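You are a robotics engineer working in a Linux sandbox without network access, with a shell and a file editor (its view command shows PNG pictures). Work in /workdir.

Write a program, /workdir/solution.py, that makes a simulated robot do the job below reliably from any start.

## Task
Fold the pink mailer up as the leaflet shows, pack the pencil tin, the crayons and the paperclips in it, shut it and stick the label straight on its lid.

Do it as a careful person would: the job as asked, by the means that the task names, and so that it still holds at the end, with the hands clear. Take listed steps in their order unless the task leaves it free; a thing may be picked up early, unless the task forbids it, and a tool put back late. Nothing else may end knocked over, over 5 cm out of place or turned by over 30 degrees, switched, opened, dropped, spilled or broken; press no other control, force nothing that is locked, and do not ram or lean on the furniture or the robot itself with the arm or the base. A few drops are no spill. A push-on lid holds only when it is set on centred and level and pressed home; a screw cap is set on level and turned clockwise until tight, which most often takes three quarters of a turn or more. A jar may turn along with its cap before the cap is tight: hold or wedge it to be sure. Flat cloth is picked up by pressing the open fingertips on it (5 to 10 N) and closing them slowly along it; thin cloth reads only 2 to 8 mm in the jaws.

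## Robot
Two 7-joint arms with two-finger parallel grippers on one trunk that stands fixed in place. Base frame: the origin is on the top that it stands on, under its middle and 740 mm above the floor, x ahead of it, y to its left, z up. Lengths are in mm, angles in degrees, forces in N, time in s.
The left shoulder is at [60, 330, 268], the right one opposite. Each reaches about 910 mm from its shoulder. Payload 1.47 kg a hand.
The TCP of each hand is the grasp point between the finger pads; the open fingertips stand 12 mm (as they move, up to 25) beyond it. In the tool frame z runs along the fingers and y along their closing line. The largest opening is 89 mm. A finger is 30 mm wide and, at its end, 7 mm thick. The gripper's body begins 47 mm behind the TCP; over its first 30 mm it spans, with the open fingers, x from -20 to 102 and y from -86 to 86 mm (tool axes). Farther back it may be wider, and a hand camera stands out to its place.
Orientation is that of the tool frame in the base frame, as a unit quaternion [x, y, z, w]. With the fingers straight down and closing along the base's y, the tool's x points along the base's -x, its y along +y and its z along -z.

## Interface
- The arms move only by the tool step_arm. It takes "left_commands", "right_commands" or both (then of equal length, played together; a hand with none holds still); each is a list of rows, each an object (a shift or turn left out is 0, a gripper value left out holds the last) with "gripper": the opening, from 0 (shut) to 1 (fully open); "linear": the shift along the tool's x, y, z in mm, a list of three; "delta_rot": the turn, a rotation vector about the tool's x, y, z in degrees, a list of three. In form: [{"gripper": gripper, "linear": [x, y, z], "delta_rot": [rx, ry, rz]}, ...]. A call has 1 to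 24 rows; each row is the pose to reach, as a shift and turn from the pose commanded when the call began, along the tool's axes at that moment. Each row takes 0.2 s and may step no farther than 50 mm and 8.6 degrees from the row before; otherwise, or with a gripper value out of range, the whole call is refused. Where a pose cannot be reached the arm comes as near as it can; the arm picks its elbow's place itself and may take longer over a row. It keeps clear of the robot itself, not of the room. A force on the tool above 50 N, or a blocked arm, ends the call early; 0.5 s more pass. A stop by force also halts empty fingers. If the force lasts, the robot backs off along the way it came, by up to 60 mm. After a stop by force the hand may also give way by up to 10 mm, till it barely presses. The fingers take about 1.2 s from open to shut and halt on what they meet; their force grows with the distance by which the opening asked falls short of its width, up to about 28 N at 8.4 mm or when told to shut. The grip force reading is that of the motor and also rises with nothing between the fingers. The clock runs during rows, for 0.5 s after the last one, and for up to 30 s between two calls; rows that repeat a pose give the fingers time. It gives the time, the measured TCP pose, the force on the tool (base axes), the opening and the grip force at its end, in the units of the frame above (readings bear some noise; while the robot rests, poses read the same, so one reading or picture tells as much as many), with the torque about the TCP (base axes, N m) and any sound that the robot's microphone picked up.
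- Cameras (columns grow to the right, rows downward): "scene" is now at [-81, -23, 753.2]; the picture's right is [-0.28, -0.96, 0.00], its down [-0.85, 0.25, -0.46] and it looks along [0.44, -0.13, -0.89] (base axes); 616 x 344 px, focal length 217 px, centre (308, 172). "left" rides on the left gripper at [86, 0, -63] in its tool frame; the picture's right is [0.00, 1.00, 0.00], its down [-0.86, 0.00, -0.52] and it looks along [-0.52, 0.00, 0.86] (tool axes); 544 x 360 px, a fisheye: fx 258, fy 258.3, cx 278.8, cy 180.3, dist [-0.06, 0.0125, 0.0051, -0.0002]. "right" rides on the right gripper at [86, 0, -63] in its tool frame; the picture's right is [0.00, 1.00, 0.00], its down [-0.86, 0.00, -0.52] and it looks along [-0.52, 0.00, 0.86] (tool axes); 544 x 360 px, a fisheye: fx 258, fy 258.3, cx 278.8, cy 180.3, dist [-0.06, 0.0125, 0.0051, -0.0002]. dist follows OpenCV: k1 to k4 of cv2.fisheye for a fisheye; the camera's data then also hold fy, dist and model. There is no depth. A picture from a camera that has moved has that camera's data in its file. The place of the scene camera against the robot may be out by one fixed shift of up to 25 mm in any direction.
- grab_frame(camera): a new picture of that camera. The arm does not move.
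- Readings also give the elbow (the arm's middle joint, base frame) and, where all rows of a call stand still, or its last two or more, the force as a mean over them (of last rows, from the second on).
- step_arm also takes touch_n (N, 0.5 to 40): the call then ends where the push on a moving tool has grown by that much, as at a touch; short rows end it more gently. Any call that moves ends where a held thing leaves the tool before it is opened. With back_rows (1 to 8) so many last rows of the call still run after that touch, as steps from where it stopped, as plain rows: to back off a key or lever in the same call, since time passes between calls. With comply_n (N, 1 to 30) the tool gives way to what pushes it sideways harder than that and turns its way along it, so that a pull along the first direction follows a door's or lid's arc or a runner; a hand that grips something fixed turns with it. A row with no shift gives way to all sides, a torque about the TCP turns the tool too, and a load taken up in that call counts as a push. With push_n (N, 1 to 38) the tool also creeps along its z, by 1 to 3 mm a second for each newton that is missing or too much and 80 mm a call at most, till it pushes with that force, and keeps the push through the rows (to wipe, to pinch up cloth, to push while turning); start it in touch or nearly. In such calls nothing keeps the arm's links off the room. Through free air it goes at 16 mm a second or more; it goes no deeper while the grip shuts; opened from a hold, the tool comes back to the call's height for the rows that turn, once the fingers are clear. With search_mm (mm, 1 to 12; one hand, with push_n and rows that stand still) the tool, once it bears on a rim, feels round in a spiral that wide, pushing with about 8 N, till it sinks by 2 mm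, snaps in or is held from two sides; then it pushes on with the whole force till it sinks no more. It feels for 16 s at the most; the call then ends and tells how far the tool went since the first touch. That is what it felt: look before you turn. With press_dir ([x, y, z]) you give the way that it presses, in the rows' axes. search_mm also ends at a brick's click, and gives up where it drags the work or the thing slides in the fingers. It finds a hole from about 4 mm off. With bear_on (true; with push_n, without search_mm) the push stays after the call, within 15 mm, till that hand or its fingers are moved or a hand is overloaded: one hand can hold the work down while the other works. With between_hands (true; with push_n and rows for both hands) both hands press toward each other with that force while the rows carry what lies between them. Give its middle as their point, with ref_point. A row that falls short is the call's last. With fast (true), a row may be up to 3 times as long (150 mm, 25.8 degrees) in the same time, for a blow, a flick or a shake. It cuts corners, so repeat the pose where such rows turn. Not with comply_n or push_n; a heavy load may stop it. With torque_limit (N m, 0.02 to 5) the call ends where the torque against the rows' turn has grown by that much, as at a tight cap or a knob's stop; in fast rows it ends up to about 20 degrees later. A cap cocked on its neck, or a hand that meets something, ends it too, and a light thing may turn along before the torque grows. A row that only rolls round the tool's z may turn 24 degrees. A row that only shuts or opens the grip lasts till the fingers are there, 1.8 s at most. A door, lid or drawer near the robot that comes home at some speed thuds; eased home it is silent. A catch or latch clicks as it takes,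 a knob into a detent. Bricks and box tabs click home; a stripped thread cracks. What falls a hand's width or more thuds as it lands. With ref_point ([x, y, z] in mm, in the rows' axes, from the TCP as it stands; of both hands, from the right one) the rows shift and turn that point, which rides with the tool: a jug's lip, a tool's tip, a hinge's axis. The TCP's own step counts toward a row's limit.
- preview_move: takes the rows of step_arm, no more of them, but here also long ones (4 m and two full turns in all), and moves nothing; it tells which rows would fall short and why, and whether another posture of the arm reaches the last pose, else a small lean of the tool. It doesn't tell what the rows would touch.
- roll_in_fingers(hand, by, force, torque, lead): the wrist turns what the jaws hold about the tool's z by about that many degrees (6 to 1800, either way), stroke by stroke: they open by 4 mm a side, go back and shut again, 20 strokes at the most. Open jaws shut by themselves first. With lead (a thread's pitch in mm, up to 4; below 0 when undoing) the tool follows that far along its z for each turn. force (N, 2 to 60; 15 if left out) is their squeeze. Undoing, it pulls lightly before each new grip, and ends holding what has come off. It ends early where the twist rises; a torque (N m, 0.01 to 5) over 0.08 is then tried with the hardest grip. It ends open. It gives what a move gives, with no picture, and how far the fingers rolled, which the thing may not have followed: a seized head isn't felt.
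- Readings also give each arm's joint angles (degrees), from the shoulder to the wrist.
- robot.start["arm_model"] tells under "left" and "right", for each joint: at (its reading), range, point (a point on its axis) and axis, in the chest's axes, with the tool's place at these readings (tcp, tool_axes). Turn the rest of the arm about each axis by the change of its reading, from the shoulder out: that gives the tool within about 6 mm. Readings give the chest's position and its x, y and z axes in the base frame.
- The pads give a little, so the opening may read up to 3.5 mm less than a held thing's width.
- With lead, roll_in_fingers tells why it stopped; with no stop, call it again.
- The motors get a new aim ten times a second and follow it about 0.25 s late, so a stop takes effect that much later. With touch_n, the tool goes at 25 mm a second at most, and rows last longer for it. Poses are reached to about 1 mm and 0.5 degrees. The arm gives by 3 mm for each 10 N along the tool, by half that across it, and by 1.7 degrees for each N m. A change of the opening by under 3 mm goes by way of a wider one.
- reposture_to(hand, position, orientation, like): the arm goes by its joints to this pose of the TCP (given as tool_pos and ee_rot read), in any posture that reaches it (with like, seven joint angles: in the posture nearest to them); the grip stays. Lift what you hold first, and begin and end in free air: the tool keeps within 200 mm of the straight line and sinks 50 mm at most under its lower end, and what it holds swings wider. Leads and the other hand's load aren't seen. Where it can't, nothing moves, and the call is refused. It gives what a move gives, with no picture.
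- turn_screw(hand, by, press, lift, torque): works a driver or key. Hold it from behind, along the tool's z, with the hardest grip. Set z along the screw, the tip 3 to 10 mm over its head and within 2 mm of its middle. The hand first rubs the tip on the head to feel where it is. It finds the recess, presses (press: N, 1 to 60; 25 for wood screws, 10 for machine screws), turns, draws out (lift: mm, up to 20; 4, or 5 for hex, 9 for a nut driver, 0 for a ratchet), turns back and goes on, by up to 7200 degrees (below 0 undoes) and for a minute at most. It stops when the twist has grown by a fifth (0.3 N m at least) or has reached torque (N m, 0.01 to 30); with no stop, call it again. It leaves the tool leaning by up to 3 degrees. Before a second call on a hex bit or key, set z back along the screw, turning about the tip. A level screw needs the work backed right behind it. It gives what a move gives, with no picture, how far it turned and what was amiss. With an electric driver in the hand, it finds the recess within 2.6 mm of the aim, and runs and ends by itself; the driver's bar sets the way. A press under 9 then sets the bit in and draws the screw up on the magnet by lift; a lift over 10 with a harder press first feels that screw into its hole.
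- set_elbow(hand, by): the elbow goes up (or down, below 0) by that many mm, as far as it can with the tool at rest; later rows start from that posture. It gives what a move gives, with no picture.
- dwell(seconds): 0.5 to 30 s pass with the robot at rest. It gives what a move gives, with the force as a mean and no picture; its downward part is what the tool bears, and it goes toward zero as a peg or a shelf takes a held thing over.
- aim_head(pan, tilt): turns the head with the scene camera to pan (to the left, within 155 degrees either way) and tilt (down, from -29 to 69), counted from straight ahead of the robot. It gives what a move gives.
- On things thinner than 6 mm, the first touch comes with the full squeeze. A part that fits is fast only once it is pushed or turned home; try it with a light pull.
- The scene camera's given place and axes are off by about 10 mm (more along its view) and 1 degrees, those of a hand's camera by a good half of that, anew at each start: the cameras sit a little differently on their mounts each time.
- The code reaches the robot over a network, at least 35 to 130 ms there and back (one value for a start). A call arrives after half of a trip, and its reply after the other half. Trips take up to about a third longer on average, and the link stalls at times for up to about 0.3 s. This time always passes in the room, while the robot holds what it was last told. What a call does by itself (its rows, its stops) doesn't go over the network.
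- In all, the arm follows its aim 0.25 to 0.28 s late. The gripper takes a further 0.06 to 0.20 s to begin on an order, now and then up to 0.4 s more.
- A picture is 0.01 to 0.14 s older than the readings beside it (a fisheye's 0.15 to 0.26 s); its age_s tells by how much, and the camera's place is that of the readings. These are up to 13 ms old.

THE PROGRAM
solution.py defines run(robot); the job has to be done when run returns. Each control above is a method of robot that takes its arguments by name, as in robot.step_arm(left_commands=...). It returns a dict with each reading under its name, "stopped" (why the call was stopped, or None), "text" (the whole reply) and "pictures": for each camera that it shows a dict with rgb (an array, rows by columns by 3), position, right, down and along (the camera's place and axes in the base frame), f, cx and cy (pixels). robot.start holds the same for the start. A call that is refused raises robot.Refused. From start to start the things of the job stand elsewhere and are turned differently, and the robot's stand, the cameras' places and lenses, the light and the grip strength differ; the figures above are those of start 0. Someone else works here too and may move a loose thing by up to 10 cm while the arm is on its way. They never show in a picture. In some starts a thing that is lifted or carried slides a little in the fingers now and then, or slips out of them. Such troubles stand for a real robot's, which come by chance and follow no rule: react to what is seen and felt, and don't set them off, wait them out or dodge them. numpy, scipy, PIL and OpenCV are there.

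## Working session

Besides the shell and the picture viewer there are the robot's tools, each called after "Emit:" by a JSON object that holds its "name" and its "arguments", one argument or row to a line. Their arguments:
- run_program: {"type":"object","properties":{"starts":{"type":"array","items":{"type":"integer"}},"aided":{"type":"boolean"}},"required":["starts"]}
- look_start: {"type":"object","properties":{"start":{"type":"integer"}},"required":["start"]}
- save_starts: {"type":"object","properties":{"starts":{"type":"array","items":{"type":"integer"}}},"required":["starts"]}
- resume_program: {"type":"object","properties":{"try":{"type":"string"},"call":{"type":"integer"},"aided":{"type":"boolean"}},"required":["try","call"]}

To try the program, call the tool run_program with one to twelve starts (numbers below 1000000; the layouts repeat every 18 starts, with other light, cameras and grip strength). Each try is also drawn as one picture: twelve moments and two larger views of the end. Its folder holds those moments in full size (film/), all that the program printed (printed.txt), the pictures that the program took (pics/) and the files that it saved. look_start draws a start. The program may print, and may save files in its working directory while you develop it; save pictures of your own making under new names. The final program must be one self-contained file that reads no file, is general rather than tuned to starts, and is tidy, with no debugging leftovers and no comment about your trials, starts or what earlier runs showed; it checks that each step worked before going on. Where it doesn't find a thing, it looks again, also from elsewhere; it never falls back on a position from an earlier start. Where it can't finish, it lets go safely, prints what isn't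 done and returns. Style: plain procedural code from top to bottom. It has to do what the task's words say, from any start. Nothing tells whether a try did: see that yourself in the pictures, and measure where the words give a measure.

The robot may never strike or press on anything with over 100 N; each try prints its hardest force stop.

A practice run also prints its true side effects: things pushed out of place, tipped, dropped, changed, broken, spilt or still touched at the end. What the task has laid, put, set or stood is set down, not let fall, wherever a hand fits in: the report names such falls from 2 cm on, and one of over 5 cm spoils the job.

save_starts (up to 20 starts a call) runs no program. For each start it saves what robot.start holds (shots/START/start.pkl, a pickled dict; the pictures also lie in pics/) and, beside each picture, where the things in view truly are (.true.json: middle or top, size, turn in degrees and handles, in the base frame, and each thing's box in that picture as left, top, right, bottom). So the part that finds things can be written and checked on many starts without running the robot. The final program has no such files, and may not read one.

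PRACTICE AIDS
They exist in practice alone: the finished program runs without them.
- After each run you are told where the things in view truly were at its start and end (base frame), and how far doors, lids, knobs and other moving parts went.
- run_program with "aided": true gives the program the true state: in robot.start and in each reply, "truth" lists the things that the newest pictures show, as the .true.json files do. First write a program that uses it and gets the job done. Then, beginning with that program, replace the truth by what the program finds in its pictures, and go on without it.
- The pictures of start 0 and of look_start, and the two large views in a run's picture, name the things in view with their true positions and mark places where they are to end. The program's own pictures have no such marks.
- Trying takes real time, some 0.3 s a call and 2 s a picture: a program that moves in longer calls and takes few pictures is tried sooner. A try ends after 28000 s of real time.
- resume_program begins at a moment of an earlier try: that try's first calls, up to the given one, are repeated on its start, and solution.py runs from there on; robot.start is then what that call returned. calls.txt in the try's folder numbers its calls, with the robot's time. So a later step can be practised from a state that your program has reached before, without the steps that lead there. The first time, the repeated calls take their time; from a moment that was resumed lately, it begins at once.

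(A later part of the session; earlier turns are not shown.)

```bash
cd /workdir && sed -n 795,1066p dev/job.py
```

```text
# ---------------------------------------------------------------- packing

SHORT_WAY = 400


def holding(lean, roll=0.0):
    """The hand across a thing that lies along u, leaning toward its camera at the +u end."""
    height = 4 + 15 * abs(sin(lean)) + 20 * abs(sin(roll))
    return tips_at(height * UP, spin(U * roll) @ leaning(U, lean, U), 48)[0]


def slots_for(name, lean):
    """The hand's poses that lay a thing in the mailer: the two small boxes across its floor, the tin along them on top."""
    if name == 'pencil tin':
        return [st.mailer @ flat_pose(8 * end, -10, 90 - 90 * end, 20) @ holding(min(lean, 16), 8 * end) for end in (1, -1)]
    return [st.mailer @ flat_pose(*{'crayons': (31, 5), 'paperclips': (-31, 2)}[name], -90, 3) @ holding(np.clip(lean, 12, 19))]


def shoulder_berth(hand, swing):
    """The berth that the robot gives the shoulder of a parked arm, which bulges to one side."""
    shoulder = st.chest + st.model[hand]['point'][0]
    return flat_pose(*shoulder[:2], swing * np.sign(shoulder[1]), shoulder[2]) @ pose(25 * V), (0, 25, 0), 96


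def swing_from(name, hand):
    """How far an arm is swung outward when parked, so that its shoulder leaves room over a thing."""
    over = st.places[name][:3, 3] + st.chest[2] * UP
    return max((6, 90), key=lambda swing: min(block_distance(over, shoulder_berth(hand, swing)), 90) - swing / 50)


def obstacles(name):
    """All that the hand must keep off when it takes a thing, with the berth that the robot gives its own feet and shoulders."""
    berths = [shoulder_berth(hand, swing_from(name, hand)) for hand in HANDS]
    berths += [(pose(st.model[hand]['point'][0] + 40 * UP), 0, 88) for hand in HANDS]
    return robot_blocks() + berths + mailer_blocks() + [block for other, block in st.blocks.items() if other != name]


def approach(grasp, opening):
    """The way down to a thing. Between the robot's columns, the hand first comes in level from the front."""
    over = grasp @ pose(-110 * UP)
    ahead = max(220 - over[0, 3], 0) * (abs(over[1, 3]) < 300)
    return [(pose(part * ahead * U) @ over, opening) for part in (1, 0.5, 0)] + [(grasp, opening)]


def way_aside(name, hand, keep_free):
    """A shift that takes a thing within easy reach and leaves room all round it, also from some balls; and the room that it lacks.

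    Up to SHORT_WAY, the thing goes straight and low.
    """
    ways = np.array([spin(UP * angle) @ (far * U) for angle in range(0, 360, 5) for far in range(90, 900, 20)])
    lengths, stops = np.linalg.norm(ways, axis=1), st.places[name][:3, 3] + ways[:, None] * [[0.25], [0.5], [0.75], [1]]
    ends, radius, others = stops[:, -1], GOODS[name][1][0] / 2 + 30, obstacles(name)
    reach = np.linalg.norm(ends - st.model[hand]['point'][0], axis=1)
    gaps = [room((stops[:, :3] + 110 * UP, np.array([45, 60, 75])), others) * (lengths < SHORT_WAY),
            room((ends[:, None] + [8 * UP, 150 * UP], np.array([radius, 120])), others), table_room(ends) - radius,
            room((ends[:, None], 140), robot_blocks()) / 3, reach - 260, 680 - reach, ends[:, 0] - 200]
    if keep_free:
        gaps += [(cdist(ends, keep_free[0][0]) - keep_free[1]).min(1) - radius]
    lacks = -np.minimum(gaps, 0).sum(0)
    best = np.argmin(lacks + np.minimum(lengths, 500) / 20)
    return ways[best] - st.places[name][2, 3] * UP, lacks[best]


def plan_grasp(name, caution, keep_free):
    """The hand, its pose on a thing, its opening and its pose for setting the thing down that leave the most room.

    The plan also holds a spare place, and tells whether the thing is only set aside there (to keep some space free,
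    or because it can only be taken awkwardly) and whether even this grasp is hopeless.
    Directions of the fingers that have already been tried in vain count for less.
    """
    place, others, overhang = st.places[name], obstacles(name), GOODS[name][1][0] / 2 - 10
    options = sorted((abs(lean - 12) / 3 + abs(twist) / 3 + abs(roll) + 8 * (along > 0) + 8 * aside,
                      end + twist, lean, roll, along, aside) for aside in {True, bool(keep_free)} for end in (0, 180)
                     for twist, along in ((0, 0), (-22, 0), (22, 0), (0, overhang))[:3 + aside]
                     for lean in (12, 2, 19, 28, 40)[:4 + (along > 0)] for roll in (0, -7, 7))
    best = SimpleNamespace(score=-np.inf)
    for hand in sorted(HANDS, key=lambda hand: np.linalg.norm(place[:3, 3] - st.model[hand]['point'][0])):
        margins = [rate_postures(hand, [above((slot, 0), 120), (slot, 0)])[1][0] for slot in slots_for(name, 12)]
        way, lack = way_aside(name, hand, keep_free)
        for cost, turn, lean, roll, along, aside in options:
            grasp, opening = flat_pose(0, 0, turn) @ pose(along * U) @ holding(lean, roll), 66 if turn % 180 == 0 else 80
            spare = pose(way) @ place @ grasp
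            path = approach(place @ grasp, opening) + aside * [(pose(way / 2) @ place @ grasp, 48), (spare, 48)]
            cost += aside * lack / 2 + 12 * sum(along_fingers @ path[0][0][:, 2] > cos(3) for along_fingers in st.tried)
            score = min(25 + 6 * (hand_room(path[:4] + path[5:], others) - caution), 35 if aside else max(margins), 35) - cost
            if score > best.score:
                postures, ratings = rate_postures(hand, path)
                score = min(score, ratings[0] - cost - (6 if aside else 30) * (postures[0, 5] < 0))
            if score > best.score:
                best = SimpleNamespace(
                    score=score, hand=hand, grasp=grasp, opening=opening, lean=lean, spare=spare, aside=aside,
                    goal=spare if aside else slots_for(name, lean)[np.argmax(margins)], hopeless=score + 6 * caution < -60)
    return best


def in_mailer(name):
    return np.linalg.norm((st.places[name] - st.mailer)[:3, 3]) < 90


def is_packed(name, view, leeway):
    """Whether a thing shows on the mailer's floor, with at most some share of it where the lid's flaps come down."""
    colour, (length, breadth, _) = GOODS[name]
    grid = np.insert(np.mgrid[-100:101:4, -60:61:4].reshape(2, -1).T, 2, 36 if name == 'pencil tin' else 20, axis=1)
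    shares = (sample(view, colour, project(view, carry(st.mailer, grid))) > 0.5) * 16 / (length * breadth)
    return shares.sum() > 0.35 and shares[(abs(grid[:, 0]) > 82) | (grid[:, 1] < -54)].sum() < leeway


def holds_goods(hand):
    return 42 < width(hand) < 55 and st.opening[hand] == 0


def has_moved(before, after):
    gap = np.linalg.inv(before) @ after
    return np.linalg.norm(gap[:3, 3]) > 15 or abs(wrap(heading(gap[:, 0]), 180)) > 10


def slide_in_fingers(name, plan):
    """How far a thing has shifted from where it was gripped."""
    colour, size = GOODS[name]
    views, seat = look(plan.hand), tool_pose(plan.hand) @ np.linalg.inv(holding(plan.lean))
    return abs(max(range(-60, 61, 2), key=lambda by: colour_cover(views, colour, seat @ pose(by * U), cuboid(*size))))


def take(name, plan):
    """From above a thing, make sure that it is still there, go down and shut the fingers on it.

    Glare may hide it from here. Then it is enough that it has just been found again, unmoved, from elsewhere.
    """
    hand, place = plan.hand, st.places[name]
    if spot(name, look(hand, 'scene')) and not has_moved(place, st.places[name]):
        place = st.places[name] @ flat_pose(0, 0, 180 * (place[:, 0] @ st.places[name][:, 0] < 0))
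    elif not st.tried:
        return
    if not move(hand, [(place @ plan.grasp @ pose(-40 * UP), plan.opening)], step=25, rest=1):
        if move(hand, [(place @ plan.grasp, plan.opening)], touch_n=8):
            shift(hand, 5 * UP)
        grip(hand, 0)


def carry_to(hand, goal):
    if holds_goods(hand):
        travel(hand, [above((goal, 0), 125), (goal, 0)], load=70)


def fetch(name, plan):
    """Take a thing and bring it over its goal; tell whether it is in the fingers there."""
    hand, way = plan.hand, approach(st.places[name] @ plan.grasp, plan.opening)
    low = bool(plan.aside and np.linalg.norm((plan.goal - way[-1][0])[:3, 3]) < SHORT_WAY and not in_mailer(name))
    park(OTHER[hand], swing_from(name, OTHER[hand]))
    travel(hand, way + low * [((way[-1][0] + plan.goal) / 2, 0), (plan.goal, 0)])
    move(hand, way[2:3])
    take(name, plan)
    del st.blocks[name]
    st.tried.append(way[0][0][:, 2])
    if not holds_goods(hand):
        grip(hand, plan.opening)
    if holds_goods(hand) and low:
        move(hand, [above((stop, 0), 26) for stop in (st.aim[hand], plan.goal)], step=15)
    else:
        move(hand, [(stop, st.opening[hand]) for stop, _ in way[2::-2]], step=25)
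        carry_to(hand, plan.goal)
    return holds_goods(hand)


def set_down(hand, goal, leeway):
    """Lower a thing till it touches, and let go unless that is too far above its goal; tell whether it has been set down."""
    move(hand, [above((goal, 0), min(st.aim[hand][2, 3] - goal[2, 3], 90))], rest=1)
    if holds_goods(hand):
        move(hand, [above((goal, 0), -6)], touch_n=5)
    rests = holds_goods(hand) and tool_pose(hand)[2, 3] < goal[2, 3] + leeway
    if rests:
        grip(hand, 59)
    let_up(hand, 150)
    return rests


def lay(name, plan, slack):
    """Follow a plan; tell whether the thing went into the mailer. If it has slid or meets a wall, it goes to the spare place."""
    if not fetch(name, plan):
        return False
    if not plan.aside:
        if slide_in_fingers(name, plan) <= slack and set_down(plan.hand, plan.goal, 38):
            return True
        carry_to(plan.hand, plan.spare)
    if holds_goods(plan.hand):
        set_down(plan.hand, plan.spare, np.inf)
    return False


def open_way(name, ways):
    """Of some shifts, the one that takes a thing farthest into the open."""
    def openness(way):
        stops = st.places[name][:3, 3] + np.outer((0.3, 0.6, 1), way)
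        gaps = room((stops[:, None] + 8 * UP, 0), obstacles(name))
        return np.minimum(gaps, 70).sum() + 3 * min(table_room(stops[-1]), 70) + min(stops[-1, 0], 200) / 2

    return max(ways, key=openness)


def reach_for(name, options):
    """Of some paths by a thing, each with its cost, take the roomiest as far as its third pose; give the hand that did."""
    others = obstacles(name)
    options = sorted(((cost - 3 * min(hand_room(path, others), 8), path) for cost, path in options), key=lambda option: option[0])
    (_, path), hand = min(product(options[:12], HANDS),
                          key=lambda pair: pair[0][0] - min(rate_postures(pair[1], pair[0][1])[1][0], 25))
    park(OTHER[hand], swing_from(name, OTHER[hand]))
    travel(hand, path)
    move(hand, path[1:3], step=12)
    return hand


def tip_flat(name):
    """Tip a thing that stands on its side or end back onto its face; give the hand that did."""
    face, top = st.places[name][:3, 2], st.blocks[name][0][:3, 3] * (1, 1, 2) - 14 * UP
    way = open_way(name, (70 * face, -70 * face))
    hand = reach_for(name, [
        (lean / 10, [tips_at(top + by, leaning(-way, lean, spin(UP * camera) @ way)) for by in (100 * UP - way / 2, -way / 2, way / 2)])
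        for lean, camera in product((0, 25), (90, -90))])
    let_up(hand)
    return hand


def drag_out(name):
    """Press the fingertips on a thing that they cannot get round, and draw it into the open; give the hand that did."""
    length, breadth, height = GOODS[name][1]
    way = open_way(name, [spin(UP * angle) @ (90 * U) for angle in range(0, 360, 10)])
    spots = carry(st.places[name], [(0, 0, height), *slab(9 - length / 2, length / 2 - 9, 9 - breadth / 2, breadth / 2 - 9, height)])
    options = []
    for point, turn, lean, camera in product(spots, (0, -45, 45), (15, 32, 45), (90, -90)):
        axes = spin(UP * turn) @ leaning(way, lean, spin(UP * camera) @ way)
        options.append((np.linalg.norm(point - spots[0]) / 6 + abs(turn) / 45,
                        [tips_at(point + by, axes) for by in (way + 110 * UP, way / 3 + 30 * UP, 12 * UP, way + 12 * UP)]))
    hand = reach_for(name, options)
    shift(hand, (0, 0, 0), rest=7, **pressing(hand, 8))
    shift(hand, way, step=3, **pressing(hand, 8))
    let_up(hand)
    return hand


def carry_over(name, attempt, keep_free=None):
    """Bring a thing one move nearer to the mailer, or aside; see where it has come to lie, and tell whether it is packed."""
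    before, laid = st.places[name], False
    if before[2, 2] < 0.5:
        hand = tip_flat(name)
    else:
        plan = plan_grasp(name, 1.5 * attempt, keep_free)
        if (plan.hopeless or len(st.tried) > 3) and not in_mailer(name):
            hand = drag_out(name)
        else:
            hand, laid = plan.hand, lay(name, plan, 8 + 4 * max(attempt - 4, 0))
    views = look(hand)
    packed = laid and is_packed(name, views[0], 0.02 + 0.04 * max(attempt - 4, 0))
    if not packed:
        find(name, views)
    if packed or has_moved(before, st.places[name]):
        st.tried = []
    return packed


def pack(name):
    if not any(carry_over(name, attempt) for attempt in range(10)):
        raise Failed(f'the {name} could not be packed')


def pack_goods():
    for name in GOODS:
        pack(name)


# ---------------------------------------------------------------- shutting
```

```bash
cd /workdir && cat dev/core.py
```

```text
"""Fold the pink mailer, pack it, shut it and label it.

Lengths are in mm, angles in degrees, forces in N. Poses are 4 x 4 matrices.
The mailer's own frame has its origin on the table under the middle of its floor,
u along its length, v toward its lid and z up.
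"""
from itertools import product
from types import SimpleNamespace

import cv2
import numpy as np
from scipy.ndimage import label as label_patches, map_coordinates
from scipy.optimize import least_squares
from scipy.spatial import ConvexHull
from scipy.spatial.distance import cdist
from scipy.spatial.transform import Rotation

HANDS = ('left', 'right')
OTHER = {'left': 'right', 'right': 'left'}
OPEN = 89.0
U, V, UP = np.eye(3)

st = SimpleNamespace()


class Failed(Exception):
    """A step did not work, and the job cannot go on."""


# ---------------------------------------------------------------- geometry

def sin(degrees):
    return np.sin(np.radians(degrees))


def cos(degrees):
    return np.cos(np.radians(degrees))


def unit(vector):
    vector = np.asarray(vector, float)
    return vector / np.linalg.norm(vector)


def heading(vector):
    return np.degrees(np.arctan2(vector[1], vector[0]))


def wrap(angle, period=360):
    return (angle + period / 2) % period - period / 2


def pose(place=(0, 0, 0), axes=np.eye(3)):
    result = np.eye(4)
    result[:3, :3] = axes
    result[:3, 3] = place
    return result


def spin(vector):
    """Axes turned by a rotation vector."""
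    return Rotation.from_rotvec(vector, degrees=True).as_matrix()


def spin_of(axes):
    return Rotation.from_matrix(axes).as_rotvec(degrees=True)


def turn_about(point, vector):
    axes = spin(vector)
    return pose(np.asarray(point, float) - axes @ point, axes)


def flat_pose(x, y, yaw, z=0.0):
    return pose((x, y, z), spin(UP * yaw))


def carry(frame, points):
    return np.asarray(points, float) @ frame[:3, :3].T + frame[:3, 3]


def tool_axes(along, camera):
    """Axes of a hand whose fingers point along one way, with its camera toward another."""
    z = unit(along)
    x = unit(camera - z * np.dot(camera, z))
    return np.column_stack([x, np.cross(z, x), z])


def tip_reach(opening):
    """How far the fingertips stand beyond the TCP: the fingers swing on links 55 mm long."""
    return np.sqrt(55 ** 2 - (opening / 2 - 9) ** 2) - 30


def tips_at(point, axes, opening=0.0, finger=None):
    """The hand's pose and opening that put the middle of the fingertips at a point.

    With finger (a direction), the inner edge of the fingertip on that side goes there instead.
    """
    side = 0 if finger is None else np.sign(np.dot(finger, axes[:, 1]))
    return pose(point - axes @ [0, side * opening / 2, tip_reach(opening)], axes), opening


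# ---------------------------------------------------------------- the arms' postures

def forward(hand, joints):
    """Tool places, tool axes, joint places and joint axes for an array of postures."""
    model = st.model[hand]
    axes = np.tile(np.eye(3), (len(joints), 1, 1))
    shift = np.tile(st.chest, (len(joints), 1))
    points, directions = [], []
    for i, (point, axis) in enumerate(zip(np.array(model['point']), map(unit, model['axis']))):
        points.append(axes @ point + shift)
        directions.append(axes @ axis)
        cross = np.cross(np.eye(3), axis)
        angle = (joints[:, i] - model['at'][i])[:, None, None]
        axes = axes @ (np.eye(3) + sin(angle) * cross + (1 - cos(angle)) * (cross @ cross))
        shift = points[-1] - axes @ point
    return (axes @ model['tcp'] + shift, axes @ np.transpose(model['tool_axes']),
            np.stack(points, 1), np.stack(directions, 1))


def inverse(hand, target, seeds, rounds):
    """The postures near the seeds that reach a pose, and by how much each one misses it."""
    low, high = np.transpose(st.model[hand]['range'])
    joints = np.array(seeds, float)
    for _ in range(rounds):
        place, axes, points, directions = forward(hand, joints)
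        twist = np.radians(spin_of(target[:3, :3] @ axes.transpose(0, 2, 1)))
        error = np.hstack([(target[:3, 3] - place) / 300, twist])
        rates = np.concatenate([np.cross(directions, place[:, None] - points) / 300, directions], 2)
        gram = rates.transpose(0, 2, 1) @ rates + 1e-3 * np.eye(6)
        step = np.degrees(rates @ np.linalg.solve(gram, error[..., None]))[..., 0]
        step /= np.maximum(1, abs(step).max(1, keepdims=True) / 20)
        joints = np.clip(joints + step, low + 3, high - 3)
    return joints, 300 * np.linalg.norm(error, axis=1)


def arm_balls(hand, joints):
    """Balls that fill an arm from its shoulder to its wrist: middles for each posture, and radii."""
    _, axes, points, directions = forward(hand, joints)
    shoulder, upper, elbow, wrist, flange = (points[:, i] for i in (1, 2, 3, 4, 6))
    fore = directions[:, 4] * np.sign(np.sum(directions[:, 4] * (wrist - elbow), 1, keepdims=True))
    balls = [(shoulder + (upper - shoulder) * part, 65) for part in (0.35, 0.7)] + [(elbow, 70)]
    balls += [(wrist - fore * back, 50) for back in (240, 160, 80, 0)]
    balls += [(flange - axes[:, :, 2] * back, 48) for back in (95, 35)]
    return np.stack([ball[0] for ball in balls], 1), np.array([ball[1] for ball in balls])


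def hand_balls(frames, opening):
    """Balls that fill a gripper with its camera and fingers: middles for each pose, and radii."""
    half, tip = opening / 2, tip_reach(min(opening, OPEN))
    balls = np.array([(0, 0, -120, 54), (90, 0, -80, 25)] + [
        (x, side * y, z, radius) for side in (1, -1) for x, y, z, radius in (
            (0, 18, -75, 38), (0, 30 + 0.8 * half, -55, 20), (0, half + 12, tip - 46, 19),
            (7, half + 6, tip - 24, 13), (-7, half + 6, tip - 24, 13), (8, half + 3, tip - 7, 9), (-8, half + 3, tip - 7, 9))])
    return np.array([carry(frame, balls[:, :3]) for frame in frames]), balls[:, 3]


def limb_balls(hand, joints):
    """Both of these together, for the gripper's present opening."""
    arm = arm_balls(hand, joints)
    gripper = hand_balls([pose(*stop) for stop in zip(*forward(hand, joints)[:2])], width(hand))
    return np.concatenate([arm[0], gripper[0]], 1), np.concatenate([arm[1], gripper[1]])


def block_distance(points, block):
    """Distance of points from a block, given as its pose, half sizes and the radius that rounds it."""
    frame, half, radius = block
    beyond = abs((points - frame[:3, 3]) @ frame[:3, :3]) - half
    return np.linalg.norm(np.maximum(beyond, 0), axis=-1) + np.minimum(beyond.max(-1), 0) - radius


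def robot_blocks():
    """The fixed parts of the robot: the arms' columns, and the camera's mast with its foot and head."""
    blocks = [(pose(st.chest * [1, 1, 0.5] + st.model[hand]['point'][0]), (0, 0, 134), 70) for hand in HANDS]
    return blocks + [(pose((-25, 0, 400)), (0, 0, 400), 24), (pose((-10, 0, 40)), (0, 0, 55), 55),
                     (pose((-60, 0, 750)), (0, 0, 0), 90)]


def room(balls, blocks, other=None):
    """For each set of balls, its least distance from some blocks and from the other arm."""
    middles, radii = balls
    gaps = np.min([block_distance(middles, block) for block in blocks], axis=0)
    if other:
        others, sizes = limb_balls(other, posture(other)[None])
        gaps = np.minimum(gaps, (np.linalg.norm(middles[:, :, None] - others[0], axis=-1) - sizes).min(-1))
    return (gaps - radii).min(1)


def arm_room(hand, joints):
    """For each posture, the arm's least distance from the table, from what stands on it and from the rest of the robot."""
    middles, radii = arm_balls(hand, joints)
    table = pose(-100 * UP), (1000, 1000, 90), 0
    blocks = [table, *robot_blocks(), *st.blocks.values(), *mailer_blocks()]
    return room((middles[:, 2:], radii[2:]), blocks, OTHER[hand])


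def hand_room(path, blocks):
    return min(room(hand_balls([target], opening), blocks)[0] for target, opening in path)


def rate_postures(hand, path, inertia=0.04):
    """Postures for the first pose of a path, best first, each with the least margin that it keeps along the path."""
    first = path[0][0]
    model = st.model[hand]
    low, high = np.transpose(model['range'])
    swing = model['axis'][0][2] * heading(first[:3, 3] - 247 * first[:3, 2] - model['point'][0])
    joints = np.array([[swing - elbow, -10, elbow, 125, roll, bend, twist]
                       for elbow in (0, -35, 35, -70, 70)
                       for roll, bend in ((0, 60), (-80, 50), (80, 50), (-80, -40), (80, -40), (0, -30))
                       for twist in (-110, 0, 110)] + [posture(hand)])
    starts, margin = None, np.inf
    for target, _ in path:
        before = joints
        joints, miss = inverse(hand, target, joints, 30 if starts is None else 12)
        if starts is None:
            starts = before = joints
        margin = np.minimum.reduce([
            np.broadcast_to(margin, miss.shape), 60 - 30 * miss, 130 - abs(joints - before).max(1),
            2 * np.minimum(joints - low, high - joints).min(1) - 6, 2 * abs(joints[:, 5]) + 5,
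            arm_room(hand, joints) + 15])
    margin = np.minimum(margin, 45) - (starts[:, 5] < 0) * np.interp(abs(starts[:, 4]), (60, 120), (8, 20))
    cost = (0.15 * abs(starts[:, 2]) + 0.2 * np.maximum(abs(starts[:, 1]) - 40, 0)
            + inertia * abs(starts - posture(hand)).max(1) - margin)
    order = np.argsort(cost)
    return starts[order], margin[order]


# ---------------------------------------------------------------- moving

def note(reply):
    """Keep the readings of a reply. A stop sets both hands' aims back to where they are."""
    st.reading = reply
    st.clicks += reply.get('heard', '').count('click')
    if reply['stopped']:
        st.aim = {hand: tool_pose(hand) for hand in HANDS}
    return reply


def tool_pose(hand):
    return pose(st.reading[hand + '_tool_pos'], Rotation.from_quat(st.reading[hand + '_ee_rot']).as_matrix())


def posture(hand):
    return np.array(st.reading[hand + '_joint angles'])


def width(hand):
    return st.reading[hand + '_width']


def force(hand):
    return np.array(st.reading.get(hand + '_mean force', st.reading[hand + '_contact_force']))


def move(hand, path, step=40.0, rest=0, **options):
    """Take a hand along a path of (pose, opening) in steps of at most so many mm; tell whether it stopped early.

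    The last pose is held for rest more rows, which gives a mean force.
    """
    st.bearing.pop(hand, None)
    rows, last = [], st.aim[hand]
    for target, opening in path:
        shift = target[:3, 3] - last[:3, 3]
        twist = spin_of(last[:3, :3].T @ target[:3, :3])
        count = int(max(np.linalg.norm(shift) / step, np.linalg.norm(twist) / 8)) + 1
        rows += [(pose(last[:3, 3] + shift * part, last[:3, :3] @ spin(twist * part)), opening)
                 for part in np.arange(1, count + 1) / count]
        last = target
    rows += rows[-1:] * rest
    while rows:
        count = len(rows) if len(rows) <= 24 else min(24, len(rows) - rest - 1)
        origin = np.linalg.inv(st.aim[hand])
        commands = [{'linear': (origin @ target)[:3, 3].tolist(),
                     'delta_rot': spin_of((origin @ target)[:3, :3]).tolist(),
                     'gripper': float(np.clip(opening / OPEN, 0, 1))} for target, opening in rows[:count]]
        reply = note(st.robot.step_arm(**{hand + '_commands': commands}, **options))
        st.opening[hand] = rows[count - 1][1]
        if reply['stopped']:
            for other, newtons in list(st.bearing.items()):
                if f'({other} hand)' in reply['stopped'] or force(other)[2] < newtons / 2:
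                    bear_down(other, newtons)
            if 'held thing' not in reply['stopped']:
                return True
            gaps = [np.linalg.norm((target - st.aim[hand])[:3] * [50, 50, 50, 1]) for target, _ in rows[:count]]
            count = int(np.argmin(gaps))
        elif any(key.startswith(hand + ' hand out of reach') for key in reply):
            st.aim[hand] = tool_pose(hand)
            return True
        else:
            st.aim[hand] = rows[count - 1][0]
        rows = rows[count:]
    return False


def settle(hand):
    """In free air, take the hand's measured pose for its aim if the two have come apart."""
    gap = np.linalg.inv(st.aim[hand]) @ tool_pose(hand)
    if np.linalg.norm(gap[:3, 3]) > 1 or np.linalg.norm(spin_of(gap[:3, :3])) > 0.5:
        st.aim[hand] = tool_pose(hand)


def shift(hand, by, opening=None, **options):
    opening = st.opening[hand] if opening is None else opening
    return move(hand, [(pose(by) @ st.aim[hand], opening)], **options)


def grip(hand, opening):
    shift(hand, (0, 0, 0), opening)
    return width(hand)


def wait(seconds):
    note(st.robot.dwell(seconds=seconds))


def pressing(hand, newtons):
    """The options that make a hand press straight down through a move and after it."""
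    return {'push_n': newtons, 'bear_on': True, 'press_dir': (-st.aim[hand][2, :3]).tolist()}


def bear_down(hand, newtons):
    """Press straight down on what lies just under the fingertips, and keep pressing."""
    for _ in range(2):
        shift(hand, (0, 0, 0), rest=7, comply_n=2, **pressing(hand, newtons))
        if force(hand)[2] > 0.6 * newtons:
            st.bearing[hand] = newtons
            return
    raise Failed(f'the {hand} hand found nothing to press on')


def reposture(hand, joints, target=None, halvings=2):
    """Go by the joints to a posture, by halves where the tool would swing wide; tell whether the arm got there."""
    track = np.linspace(posture(hand), joints, 13)
    places, axes = forward(hand, track)[:2]
    swing = np.linalg.norm(places - np.linspace(places[0], places[-1], 13), axis=1).max()
    sink = places[[0, -1], 2].min() - places[:, 2].min()
    if halvings and (swing > 160 or sink > 35):
        return reposture(hand, track[6], None, halvings - 1) and reposture(hand, joints, target, halvings - 1)
    if target is None:
        target = pose(places[-1], axes[-1])
    try:
        reply = note(st.robot.reposture_to(
            hand=hand, position=target[:3, 3].tolist(), like=joints.tolist(),
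            orientation=Rotation.from_matrix(target[:3, :3]).as_quat().tolist()))
    except st.robot.Refused:
        way = [pose(*stop) for stop in zip(places[1:-1], axes[1:-1])] + [target]
        return not move(hand, [(stop, st.opening[hand]) for stop in way])
    if not reply['stopped']:
        st.aim[hand] = target
        settle(hand)
    return not reply['stopped']


def routes(hand, goal, load):
    """Ways from the arm's posture to another, as the postures passed on the way, the best one first.

    A load, given by its radius, is kept low and over the table.
    """
    now = posture(hand)

    def raised(joints, by, ahead=0):
        place, axes = forward(hand, joints[None])[:2]
        return inverse(hand, pose(place[0] + (ahead, 0, by), axes[0]), joints[None], 12)[0][0]

    def upright(joints):
        return np.array([joints[0] + joints[2], -20, 0, 105, joints[4] / 2, 80, joints[6]])

    ways = [[]] + [[raised((now + goal) / 2, *by)] for by in ((80, 0), (180, 0), (0, 70), (0, -70), (60, -130))]
    ways += [[raised(now, up), raised(goal, down)] for up, down in ((100, 100), (60, 200), (200, 60), (220, 220))]
    ways += [[upright((now + goal) / 2)], [raised(now, 150), upright((now + goal) / 2), raised(goal, 150)]]
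    costs = []
    for way in ways:
        stops = [now, *way, goal]
        track = np.vstack([np.linspace(a, b, 16) for a, b in zip(stops, stops[1:])])
        places, axes = forward(hand, track)[:2]
        blocks = [*robot_blocks(), *st.blocks.values(), *mailer_blocks()]
        gaps = np.minimum.reduce([
            arm_room(hand, track), room(hand_balls(map(pose, places, axes), width(hand)), blocks, OTHER[hand]),
            room(((places + axes[:, :, 2] * 20)[:, None], load), blocks, OTHER[hand]), places[:, 2] - load - 20])
        from_ends = [gaps[end] + 0.5 * abs(track - track[end]).max(1) for end in (0, -1)]
        lack = np.minimum(np.minimum(*from_ends), 35) - gaps
        hazard = max(40 - table_room(places).min(), 0) / 3 + places[:, 2].max() / 15 if load > 20 else 0
        costs.append(max(lack.max(), 5) + 2 * len(way) + hazard)
    return [ways[i] for i in np.argsort(costs)]


def travel(hand, path, load=20.0):
    """Bring a hand through free air to the start of a path, in a posture that suits the whole path."""
    target, opening = path[0]
    if abs(opening - st.opening[hand]) > 1:
        grip(hand, opening)
    if len(path) == 1 and np.allclose(target[:3] * [30, 30, 30, 1], st.aim[hand][:3] * [30, 30, 30, 1], atol=4):
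        return
    postures, margins = rate_postures(hand, path, load / 500)
    if margins[0] < -25:
        raise Failed(f'the {hand} hand cannot reach its work')
    for attempt in range(6):
        way = routes(hand, postures[0], load)[attempt]
        if all(reposture(hand, joints) for joints in way) and reposture(hand, postures[0], target):
            return
    raise Failed(f'the {hand} arm found no way to its work')


def park(hand, swing=6):
    """Bring a hand, shut, high in front of its own shoulder, where its camera sees that half of the table.

    Swung far outward, the arm stands taller, which takes its elbow out of the other arm's way.
    """
    shoulder = np.array(st.model[hand]['point'][0])
    outward = spin(UP * swing * np.sign(shoulder[1])) @ U
    reach, height = (340, 340) if swing < 60 else (400, 510)
    travel(hand, [(pose(shoulder + reach * outward + height * UP, tool_axes(-UP, outward)), 0)])
```

```bash
cd /workdir && tail -60 runs/077_start102/out.txt | cut -c1-260; cat dev/x8.py
```

```text
#44 82s spot maile ok q0.98 d(2,-1,0.1)  R[-1.2,1.8,29.0]
#54 96s feel_edge left bite7 z1.3 d(2,-1,0.1)  L[0.9,-10.9,-0.4] R[-1.4,2.0,28.7]
#56 101s prise left ok d(1,-1,0.2) F20 R[-1.6,1.5,28.5]
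#60 109s raise_front_wall 1 d(2,1,0.3) F89 L[0.3,0.6,4.5]
#63 119s move_to_workplace 1 d(2,1,0.0)  
#68 132s overbend left d(2,45,0.0) z63 tilt72 F19 B72 L[2.9,-1.9,-2.1] R[-2.0,1.5,22.5]
#75 147s overbend left d(3,-0,-0.5) F139 B29 -fe-6 +fe-6 L[-0.2,0.7,4.8]
#95 174s see_mailer -1 q0.83 <b28> d(1,1,-0.2) F80 -fe-1 +fe-1 L[-1.2,0.6,29.5]
#106 193s see_mailer -1 q0.80 <b66> d(-1,0,-0.1) B66 L[0.8,0.6,29.5]
#124 230s see_mailer -1 q0.89 <b102> d(-0,-1,0.1) F63 B100 -be-73 +be-40 L[0.7,-0.3,29.4]
#129 248s overbend right d(-0,-2,0.1) B82 -be157 L[0.6,-0.3,29.2] R[-0.2,-1.0,0.5]
#133 261s overbend right d(-0,-2,0.1) F74 -fe148 -be92 L[0.7,-0.3,29.2] R[-0.6,0.4,0.0]
#139 267s see_mailer -1 q0.85 <b81> d(0,-1,-0.4) -fe85 L[0.5,-0.5,29.2]
#139 267s fold_ears_at -1 d(0,-1,-0.4)  L[0.5,-0.5,29.2]
#150 294s overbend left d(0,-0,-0.4) +be156 L[0.2,-0.8,0.4] R[-0.9,3.2,30.4]
#154 307s overbend left d(1,-0,-0.3) +fe149 +be90 L[0.3,0.5,0.5] R[-0.8,2.0,30.2]
#161 315s see_mailer 1 q0.73 <b79> d(1,0,0.3) +fe86 R[-1.2,2.1,29.8]
#161 315s fold_ears_at 1 d(1,0,0.3)  R[-1.2,2.1,29.8]
#171 331s feel_edge left bite4 z0.2 d(1,1,0.4)  L[7.8,0.6,2.5] R[-0.9,1.9,30.1]
#173 336s prise left ok d(1,0,0.3) +t8 +i11 R[-1.1,1.9,31.1]
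#176 346s overbend left d(1,-0,0.4) +o81 +t40 +i28 L[0.5,0.0,1.3] R[-1.1,1.8,30.1]
#183 354s see_mailer 1 q0.75 <+o41> d(1,1,0.6) +t21 +i13 R[-1.1,1.8,30.0]
#183 354s raise_side 1 d(1,1,0.6)  R[-1.1,1.8,30.0]
#186 362s take_front_wall 1 d(1,1,0.5) F90 +o42 R[-0.6,1.8,29.7]
#202 385s feel_edge right bite10 z-0.0 d(3,0,-0.1)  L[3.0,-0.0,0.5] R[-6.8,-0.8,5.0]
#204 390s prise right ok d(1,0,-0.1) -t6 -i10 
#207 400s overbend right d(2,1,-0.3) B85 -fe90 -o90 -t23 -i25 L[2.0,-0.1,0.2] R[-1.9,-0.0,1.0]
#214 407s see_mailer -1 q0.89 <-o51> d(-1,1,-0.5) -fe87 -t10 -i12 
#214 407s raise_side -1 d(-1,1,-0.5)  
#217 416s overbend right d(-1,1,-0.5) B89 
#218 418s right_lid -1 d(-1,1,-0.5)  
  #225 STOP stopped in row 4 (right hand): the held thing left the tool; the commanded pose is now the measured one
  #233 EXTRA {'heard': 'click, click'}
#234 451s roll_side -1 d(-1,1,-0.7) -fe90 -be90 -i94 
  #243 STOP stopped in row 6 (left hand): the held thing left the tool; the commanded pose is now the measured one
  #249 EXTRA {'heard': 'click, click'}
#250 478s roll_side 1 d(0,2,0.0) +fe90 +o90 +t81 +i98 
#266 497s see_mailer 1 q0.97 <> d(0,-0,0.1) -t85 
#266 497s plan_grasp crayo left lean12 66 s35 d(0,-0,0.1)  
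FAULT slide -22
#274 509s spot crayo ok q0.96 e(-1,-1,0) d(-0,-0,0.1)  
#283 522s slide_in_fingers crayo 22 d(0,-0,0.1)  
#292 537s spot crayo ok q0.92 e(-1,-1,0) d(-0,0,0.1)  
#292 537s plan_grasp crayo left lean12 66 s35 d(-0,0,0.1)  
  #295 REFUSED reposture_to it found no way there; nothing moved [ 339. -295.  137.] [62. 59.  0. 42. 11. 84. 64.]
  #296 EXTRA {'left hand out of reach, approached as far as the arm can': 'row 3 (row 3: the arm would meet the other arm; short by 7.0 mm and 0.0 degrees)'}
  #298 REFUSED reposture_to it found no way there; nothing moved [ 339. -295.  137.] [62. 59.  0. 42. 11. 84. 64.]
  #299 EXTRA {'left hand out of reach, approached as far as the arm can': 'row 7 (row 7: the arm would meet the other arm; short by 7.0 mm and 0.0 degrees)'}
  #301 REFUSED reposture_to it found no way there; nothing moved [ 339. -295.  137.] [62. 59.  0. 42. 11. 84. 64.]
  #302 EXTRA {'left hand out of reach, approached as far as the arm can': 'row 9 (row 9: the arm would meet the other arm; short by 10.0 mm and 0.0 degrees)'}
  #304 REFUSED reposture_to it found no way there; nothing moved [ 339. -295.  137.] [62. 59.  0. 42. 11. 84. 64.]
  #305 EXTRA {'left hand out of reach, approached as far as the arm can': 'row 12 (row 12: the arm would meet the other arm; short by 16.0 mm and 1.0 degrees)'}
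  #308 REFUSED reposture_to it found no way there; nothing moved [ 339. -295.  137.] [62. 59.  0. 42. 11. 84. 64.]
  #309 EXTRA {'left hand out of reach, approached as far as the arm can': 'row 7 (row 7: the arm would meet the other arm; short by 5.0 mm and 0.0 degrees)'}
  #311 REFUSED reposture_to it found no way there; nothing moved [ 339. -295.  137.] [62. 59.  0. 42. 11. 84. 64.]
  #312 EXTRA {'left hand out of reach, approached as far as the arm can': 'row 8 (row 8: the arm would meet the other arm; short by 17.0 mm and 0.0 degrees)'}
Stopped: the left arm found no way to its work. Not done: packing it, shutting it, sticking the label on.
  #315 EXTRA {'left hand out of reach, approached as far as the arm can': 'row 1 (row 1: the arm is stretched; short by 32.0 mm and 0.0 degrees)'}
  #318 EXTRA {'right hand out of reach, approached as far as the arm can': 'row 2 (row 2: the arm would meet the other arm; short by 6.0 mm and 0.0 degrees)'}
end 579 real 875 cpu 39

DONE=set(); KIND=[0]
_lot=look_over_table
def look_over_table():
    _lot(); KIND[0]=KINDS[min(KINDS,key=lambda k:np.linalg.norm(st.places['label'][:2,3]-k))]; P('KIND',KIND)
_take=take
def take(name,plan):
    if KIND[0]=='slide' and not plan.aside and name not in DONE:
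        DONE.add(name); by={'crayons':-22,'paperclips':14,'pencil tin':40}[name]; P('FAULT slide',by)
        plan=SimpleNamespace(**dict(vars(plan),grasp=pose(by*unit(plan.grasp[:3,0]*(1,0,0)))@plan.grasp))
    _take(name,plan)
_sd=set_down
def set_down(hand,goal,leeway):
    name=[n for n in GOODS if n not in st.blocks][-1]
    if KIND[0]=='inside' and leeway<50 and name not in DONE:
        DONE.add(name); move(hand,[offset((goal,0),{'crayons':(15,-4,95),'paperclips':(-20,0,110),'pencil tin':(25,5,70)}[name])]); grip(hand,60); grip(hand,0); P('FAULT drop inside')
    return _sd(hand,goal,leeway)
_pk=pack
def pack(name):
    if KIND[0]=='stand' :
        plan=plan_grasp(name,0,(st.places[name][None,None,:3,3],np.array([0.]))); h=plan.hand; L,B,H=GOODS[name][1]
        if fetch(name,plan):
            thing=plan.spare@np.linalg.inv(holding(plan.lean)); c=thing[:3,3]; shift(h,150*UP)
            if name=='paperclips': opts=[pose(75*UP)@turn_about(c,thing[:3,0]*a)@plan.spare for a in(62,-62)]
            else: opts=[pose((L/2+6)*UP)@turn_about(c,thing[:3,1]*-84)@plan.spare]
            g=max(opts,key=lambda g:rate_postures(h,[above((g,0),100),(g,0)])[1][0])
            try:
                travel(h,[above((g,0),120),(g,0)],load=70); move(h,[above((g,0),40)]); move(h,[(g,0)],touch_n=4); grip(h,70); move(h,[(pose(30*UP)@st.aim[h]@pose(-70*UP),70)]); let_up(h,150)
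            except Failed as e: P('no stand',e); set_down(h,plan.spare,np.inf)
        find(name,look(h)); st.tried=[]; P('FAULT stand',TR[name]['centre'],TR[name]['tilt'])
    _pk(name)
def stick_label(): pass
KINDS={(126, 480): 'slide', (48, 537): 'inside', (94, 139): 'stand', (23, 141): 'inside', (163, 598): 'stand', (146, 538): 'slide'}
```

```bash
cd /workdir && sed -n 1,160p dev/job.py; sed -n 1295,1335p dev/job.py
```

```text
# ---------------------------------------------------------------- finding things

def look(*cameras):
    wait(0.5)
    return [take_picture(camera) for camera in cameras]


def survey(swing=6):
    for hand in sorted(HANDS, key=lambda hand: -abs(tool_pose(hand)[1, 3])):
        park(hand, swing)
    return look('scene', *HANDS)


def locate(views, shape, guesses, turns=(0,), reaches=(8, 5, 3), calibrate=False):
    """The pose of a shape near the first guess at which it fits, and how well it does; that is 0 if there is none."""
    for guess in guesses:
        fits = [fit_outline(views, lying(shape), guess + (0, 0, turn), (40, 40, 20), reaches, calibrate) for turn in turns]
        numbers, share = max(fits, key=lambda fit: fit[1])
        if share > 0.45:
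            return flat_pose(*numbers), share
    return pose(), 0


def locate_goods(name, views):
    """The same for one of the goods. After a fall, it may lie on another one, or stand on its side or its end."""
    colour, size = GOODS[name]
    stances = pose(), pose(20 * UP), pose(size[1] / 2 * UP, spin(90 * U)), pose(size[0] / 2 * UP, spin(90 * V))
    best = pose(), 0
    for stance, trust, turns in zip(stances, (1, 0.75, 0.7, 0.7), ((0,), (0,), (0, -20, 20), (0, 45, 90, 135))):
        if best[1] < trust:
            faces = sorted((carry(stance, face) for face in cuboid(*size)), key=lambda face: -face[:, 2].min())
            place, share = locate(views, {colour: faces}, search(views, [(colour, faces[:1], 1)], faces[0][0, 2], 5, 3), turns)
            if share * trust > max(best[1], 0.42):
                best = place @ stance, share * trust
    return best


def spot(name, views, calibrate=False):
    """Look for the flat mailer, the label on its feeder or one of the goods in some pictures; tell whether it is there."""
    if name == 'mailer':
        guesses = search(views, [('pink', mailer_faces({}), 1)], 2, 8, 1)
        place, share = locate(views, {'pink': mailer_faces({})}, guesses, reaches=(16, 10, 6, 4, 3), calibrate=calibrate)
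        if share:
            st.mailer = place
        return share > 0
    if name == 'label':
        rim = [slab(-59, 59, 52, 91), slab(-59, -52, -25, 52), slab(52, 59, -25, 52)]
        guesses = search(views, [('white', FEEDER['white'], 0.4), ('dark', rim, 0.6)], 75, 5, 6)
        (place, share), corners = locate(views, FEEDER, guesses, (0, 90, 180, 270)), np.vstack(sum(FEEDER.values(), []))
    else:
        (place, share), corners = locate_goods(name, views), np.vstack(cuboid(*GOODS[name][1]))
    if share:
        st.places[name] = place
        st.blocks[name] = place @ pose((corners.max(0) + corners.min(0)) / 2), np.ptp(corners, axis=0) / 2, 0
    return share > 0


def find(name, views, calibrate=False):
    """Find a thing in these pictures, or else in new ones from other places."""
    swings = [55, -25, 6]
    while not spot(name, views, calibrate):
        if not swings:
            raise Failed(f'the {name} could not be found')
        views = survey(swings.pop(0))


def find_leaflet(views):
    """Note the leaflet if it stands ahead of the robot: its drawings are the spots off the mailer that look pink from all sides."""
    spots = np.mgrid[200:750:6, -700:700:8, 30:200:8].reshape(3, -1).T * 1.0
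    votes = np.zeros((2, len(spots)))
    for view in views:
        pixels = project(view, spots)
        blank = cv2.dilate(silhouette(view, [carry(st.mailer, face) for face in mailer_faces({})]), np.ones((9, 9), np.uint8))
        pink = sample(view, 'pink', pixels) - map_coordinates(blank, pixels.T[::-1], order=0)
        votes += np.array([pink > 0.25, pink < 0.25]) & ~hidden(view, spots)
    x, y, z = spots[(votes[0] >= 5) & (votes[1] == 0)].T
    if len(x) > 100:
        foot, middle = np.polyfit(y, x - z / 2, 1), np.percentile(y, (1, 99)).mean()
        stand = flat_pose(np.polyval(foot, middle), middle, heading((1, -foot[0])))
        st.blocks['leaflet'] = stand @ pose(axes=spin(27 * V)) @ pose((15, 0, 148)), (20, 215, 150), 0
        st.blocks['wall behind it'] = stand @ pose(690 * U), (500, 2000, 2000), 0


def leaflet_ahead():
    return 'leaflet' in st.blocks


def look_over_table():
    """Find the table and all things. The flat mailer, seen from all round, shows how the cameras really sit."""
    note(st.robot.aim_head(pan=0, tilt=65))
    views = survey()
    st.table = find_table(views)
    find('mailer', views, calibrate=True)
    middle = np.array([300, 0.6 * st.mailer[1, 3], 270])
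    for hand in HANDS:
        outward = (middle - st.model[hand]['point'][0]) * (1, 1, 0)
        for turn in (-115, 0, 115):
            travel(hand, [(pose(middle, tool_axes(-UP, spin(UP * turn) @ outward)), 0)])
            views += look(hand)
        park(hand)
    find('mailer', views, calibrate=True)
    st.table = find_table(views[:3])
    find_leaflet(views)
    for name in (*GOODS, 'label'):
        find(name, views)


def colour_cover(views, colour, place, faces):
    """How well some faces, at a place, cover a colour in some pictures."""
    return sum(np.sum(silhouette(view, [carry(place, face) for face in faces]) * (view.looks[colour] - 0.35)) for view in views)


def pink_cover(views, place, folds):
    return colour_cover(views, 'pink', place, mailer_faces(folds))


def trace_mailer(views):
    """Roughly where the half-made mailer has got to, as a pose."""
    place = st.mailer
    for step in (50, 50, 25, 25, 12, 12, 6):
        options = [place @ flat_pose(*(np.array(way) - 1) * (step, step, step / 5)) for way in np.ndindex(3, 3, 3)]
        place = max(options, key=lambda option: pink_cover(views, option, st.folds))
    return place


def see_mailer(side, *gauged):
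    """Look at the half-made mailer from one end, and measure its place and its loose creases anew.

    The gauged creases are first sought over their whole range; the least of their angles is given.
    """
    hand, outward = hand_on(side), unit(side * U - 0.8 * V)
    loose = [name for name in st.folds if name not in st.locked]

    def model(numbers):
        return lying({'pink': mailer_faces({**st.folds, **dict(zip(loose, numbers[3:]))})})(numbers[:3])

    for lean, height, lost in ((20, 240, False), (5, 310, True), (12, 280, True)):
        travel(hand, on_mailer(tips_at((side * 175, -85, height), leaning(outward, lean, outward))))
        views, folds = look(hand, 'scene', OTHER[hand]), dict(st.folds)
        place = trace_mailer(views[:2]) if lost else st.mailer
        for name in gauged:
            folds[name] = max(range(-28, 125, 4), key=lambda angle:
                              pink_cover(views[:2], place, {**folds, name: angle}) - 3 * abs(angle - st.folds[name]))
        guess = [*place[:2, 3], heading(place[:, 0])] + [folds[name] for name in loose]
        numbers, share = fit_outline(views, model, guess, [20, 20, 8] + [4] * len(loose), (20,) * lost + (12, 8, 5, 3))
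        if share > (0.45 if lost else 0.6):
            st.mailer = flat_pose(*numbers[:3])
            st.folds.update(zip(loose, numbers[3:]))
            return min([st.folds[name] for name in gauged], default=None)
    raise Failed('the mailer does not look as it should')


# ---------------------------------------------------------------- hand poses on the mailer

FRONT, BACK = np.array([0, -64, 1.5]), np.array([0, 64, 1.5])


def on_mailer(*path):
        raise Failed('the label does not lie straight on the lid')


# ---------------------------------------------------------------- the job

def start_up(robot):
    st.robot, st.reading, st.model = robot, robot.start, robot.start['arm_model']
    st.chest = np.array(robot.start['chest position'])
    st.aim = {hand: tool_pose(hand) for hand in HANDS}
    st.opening = {hand: width(hand) for hand in HANDS}
    st.casts, st.mounts = {}, {camera: np.zeros(6) for camera in ('scene', *HANDS)}
    st.mailer, st.folds, st.locked = pose(), {}, set()
    st.places, st.blocks, st.tried = {}, {}, []
    st.bearing, st.clicks = {}, 0


def let_go():
    """Set down what a hand still carries, and take both hands off the work."""
    for hand in HANDS:
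        if holds_goods(hand):
            shift(hand, -tip_height(hand) * UP, touch_n=5)
        grip(hand, min(width(hand) + 14, OPEN))
        let_up(hand)


def run(robot):
    start_up(robot)
    steps = [(look_over_table, 'finding the things'), (fold_mailer, 'folding the mailer'), (pack_goods, 'packing it'),
             (shut_mailer, 'shutting it'), (stick_label, 'sticking the label on')]
    for index, (step, _) in enumerate(steps):
        try:
            step()
        except (Failed, robot.Refused) as trouble:
            print(f'Stopped: {trouble}. Not done: {", ".join(words for _, words in steps[index:])}.')
            let_go()
            return
    for hand in HANDS:
        park(hand)
    print('The mailer is folded, packed, shut and labelled.')
```

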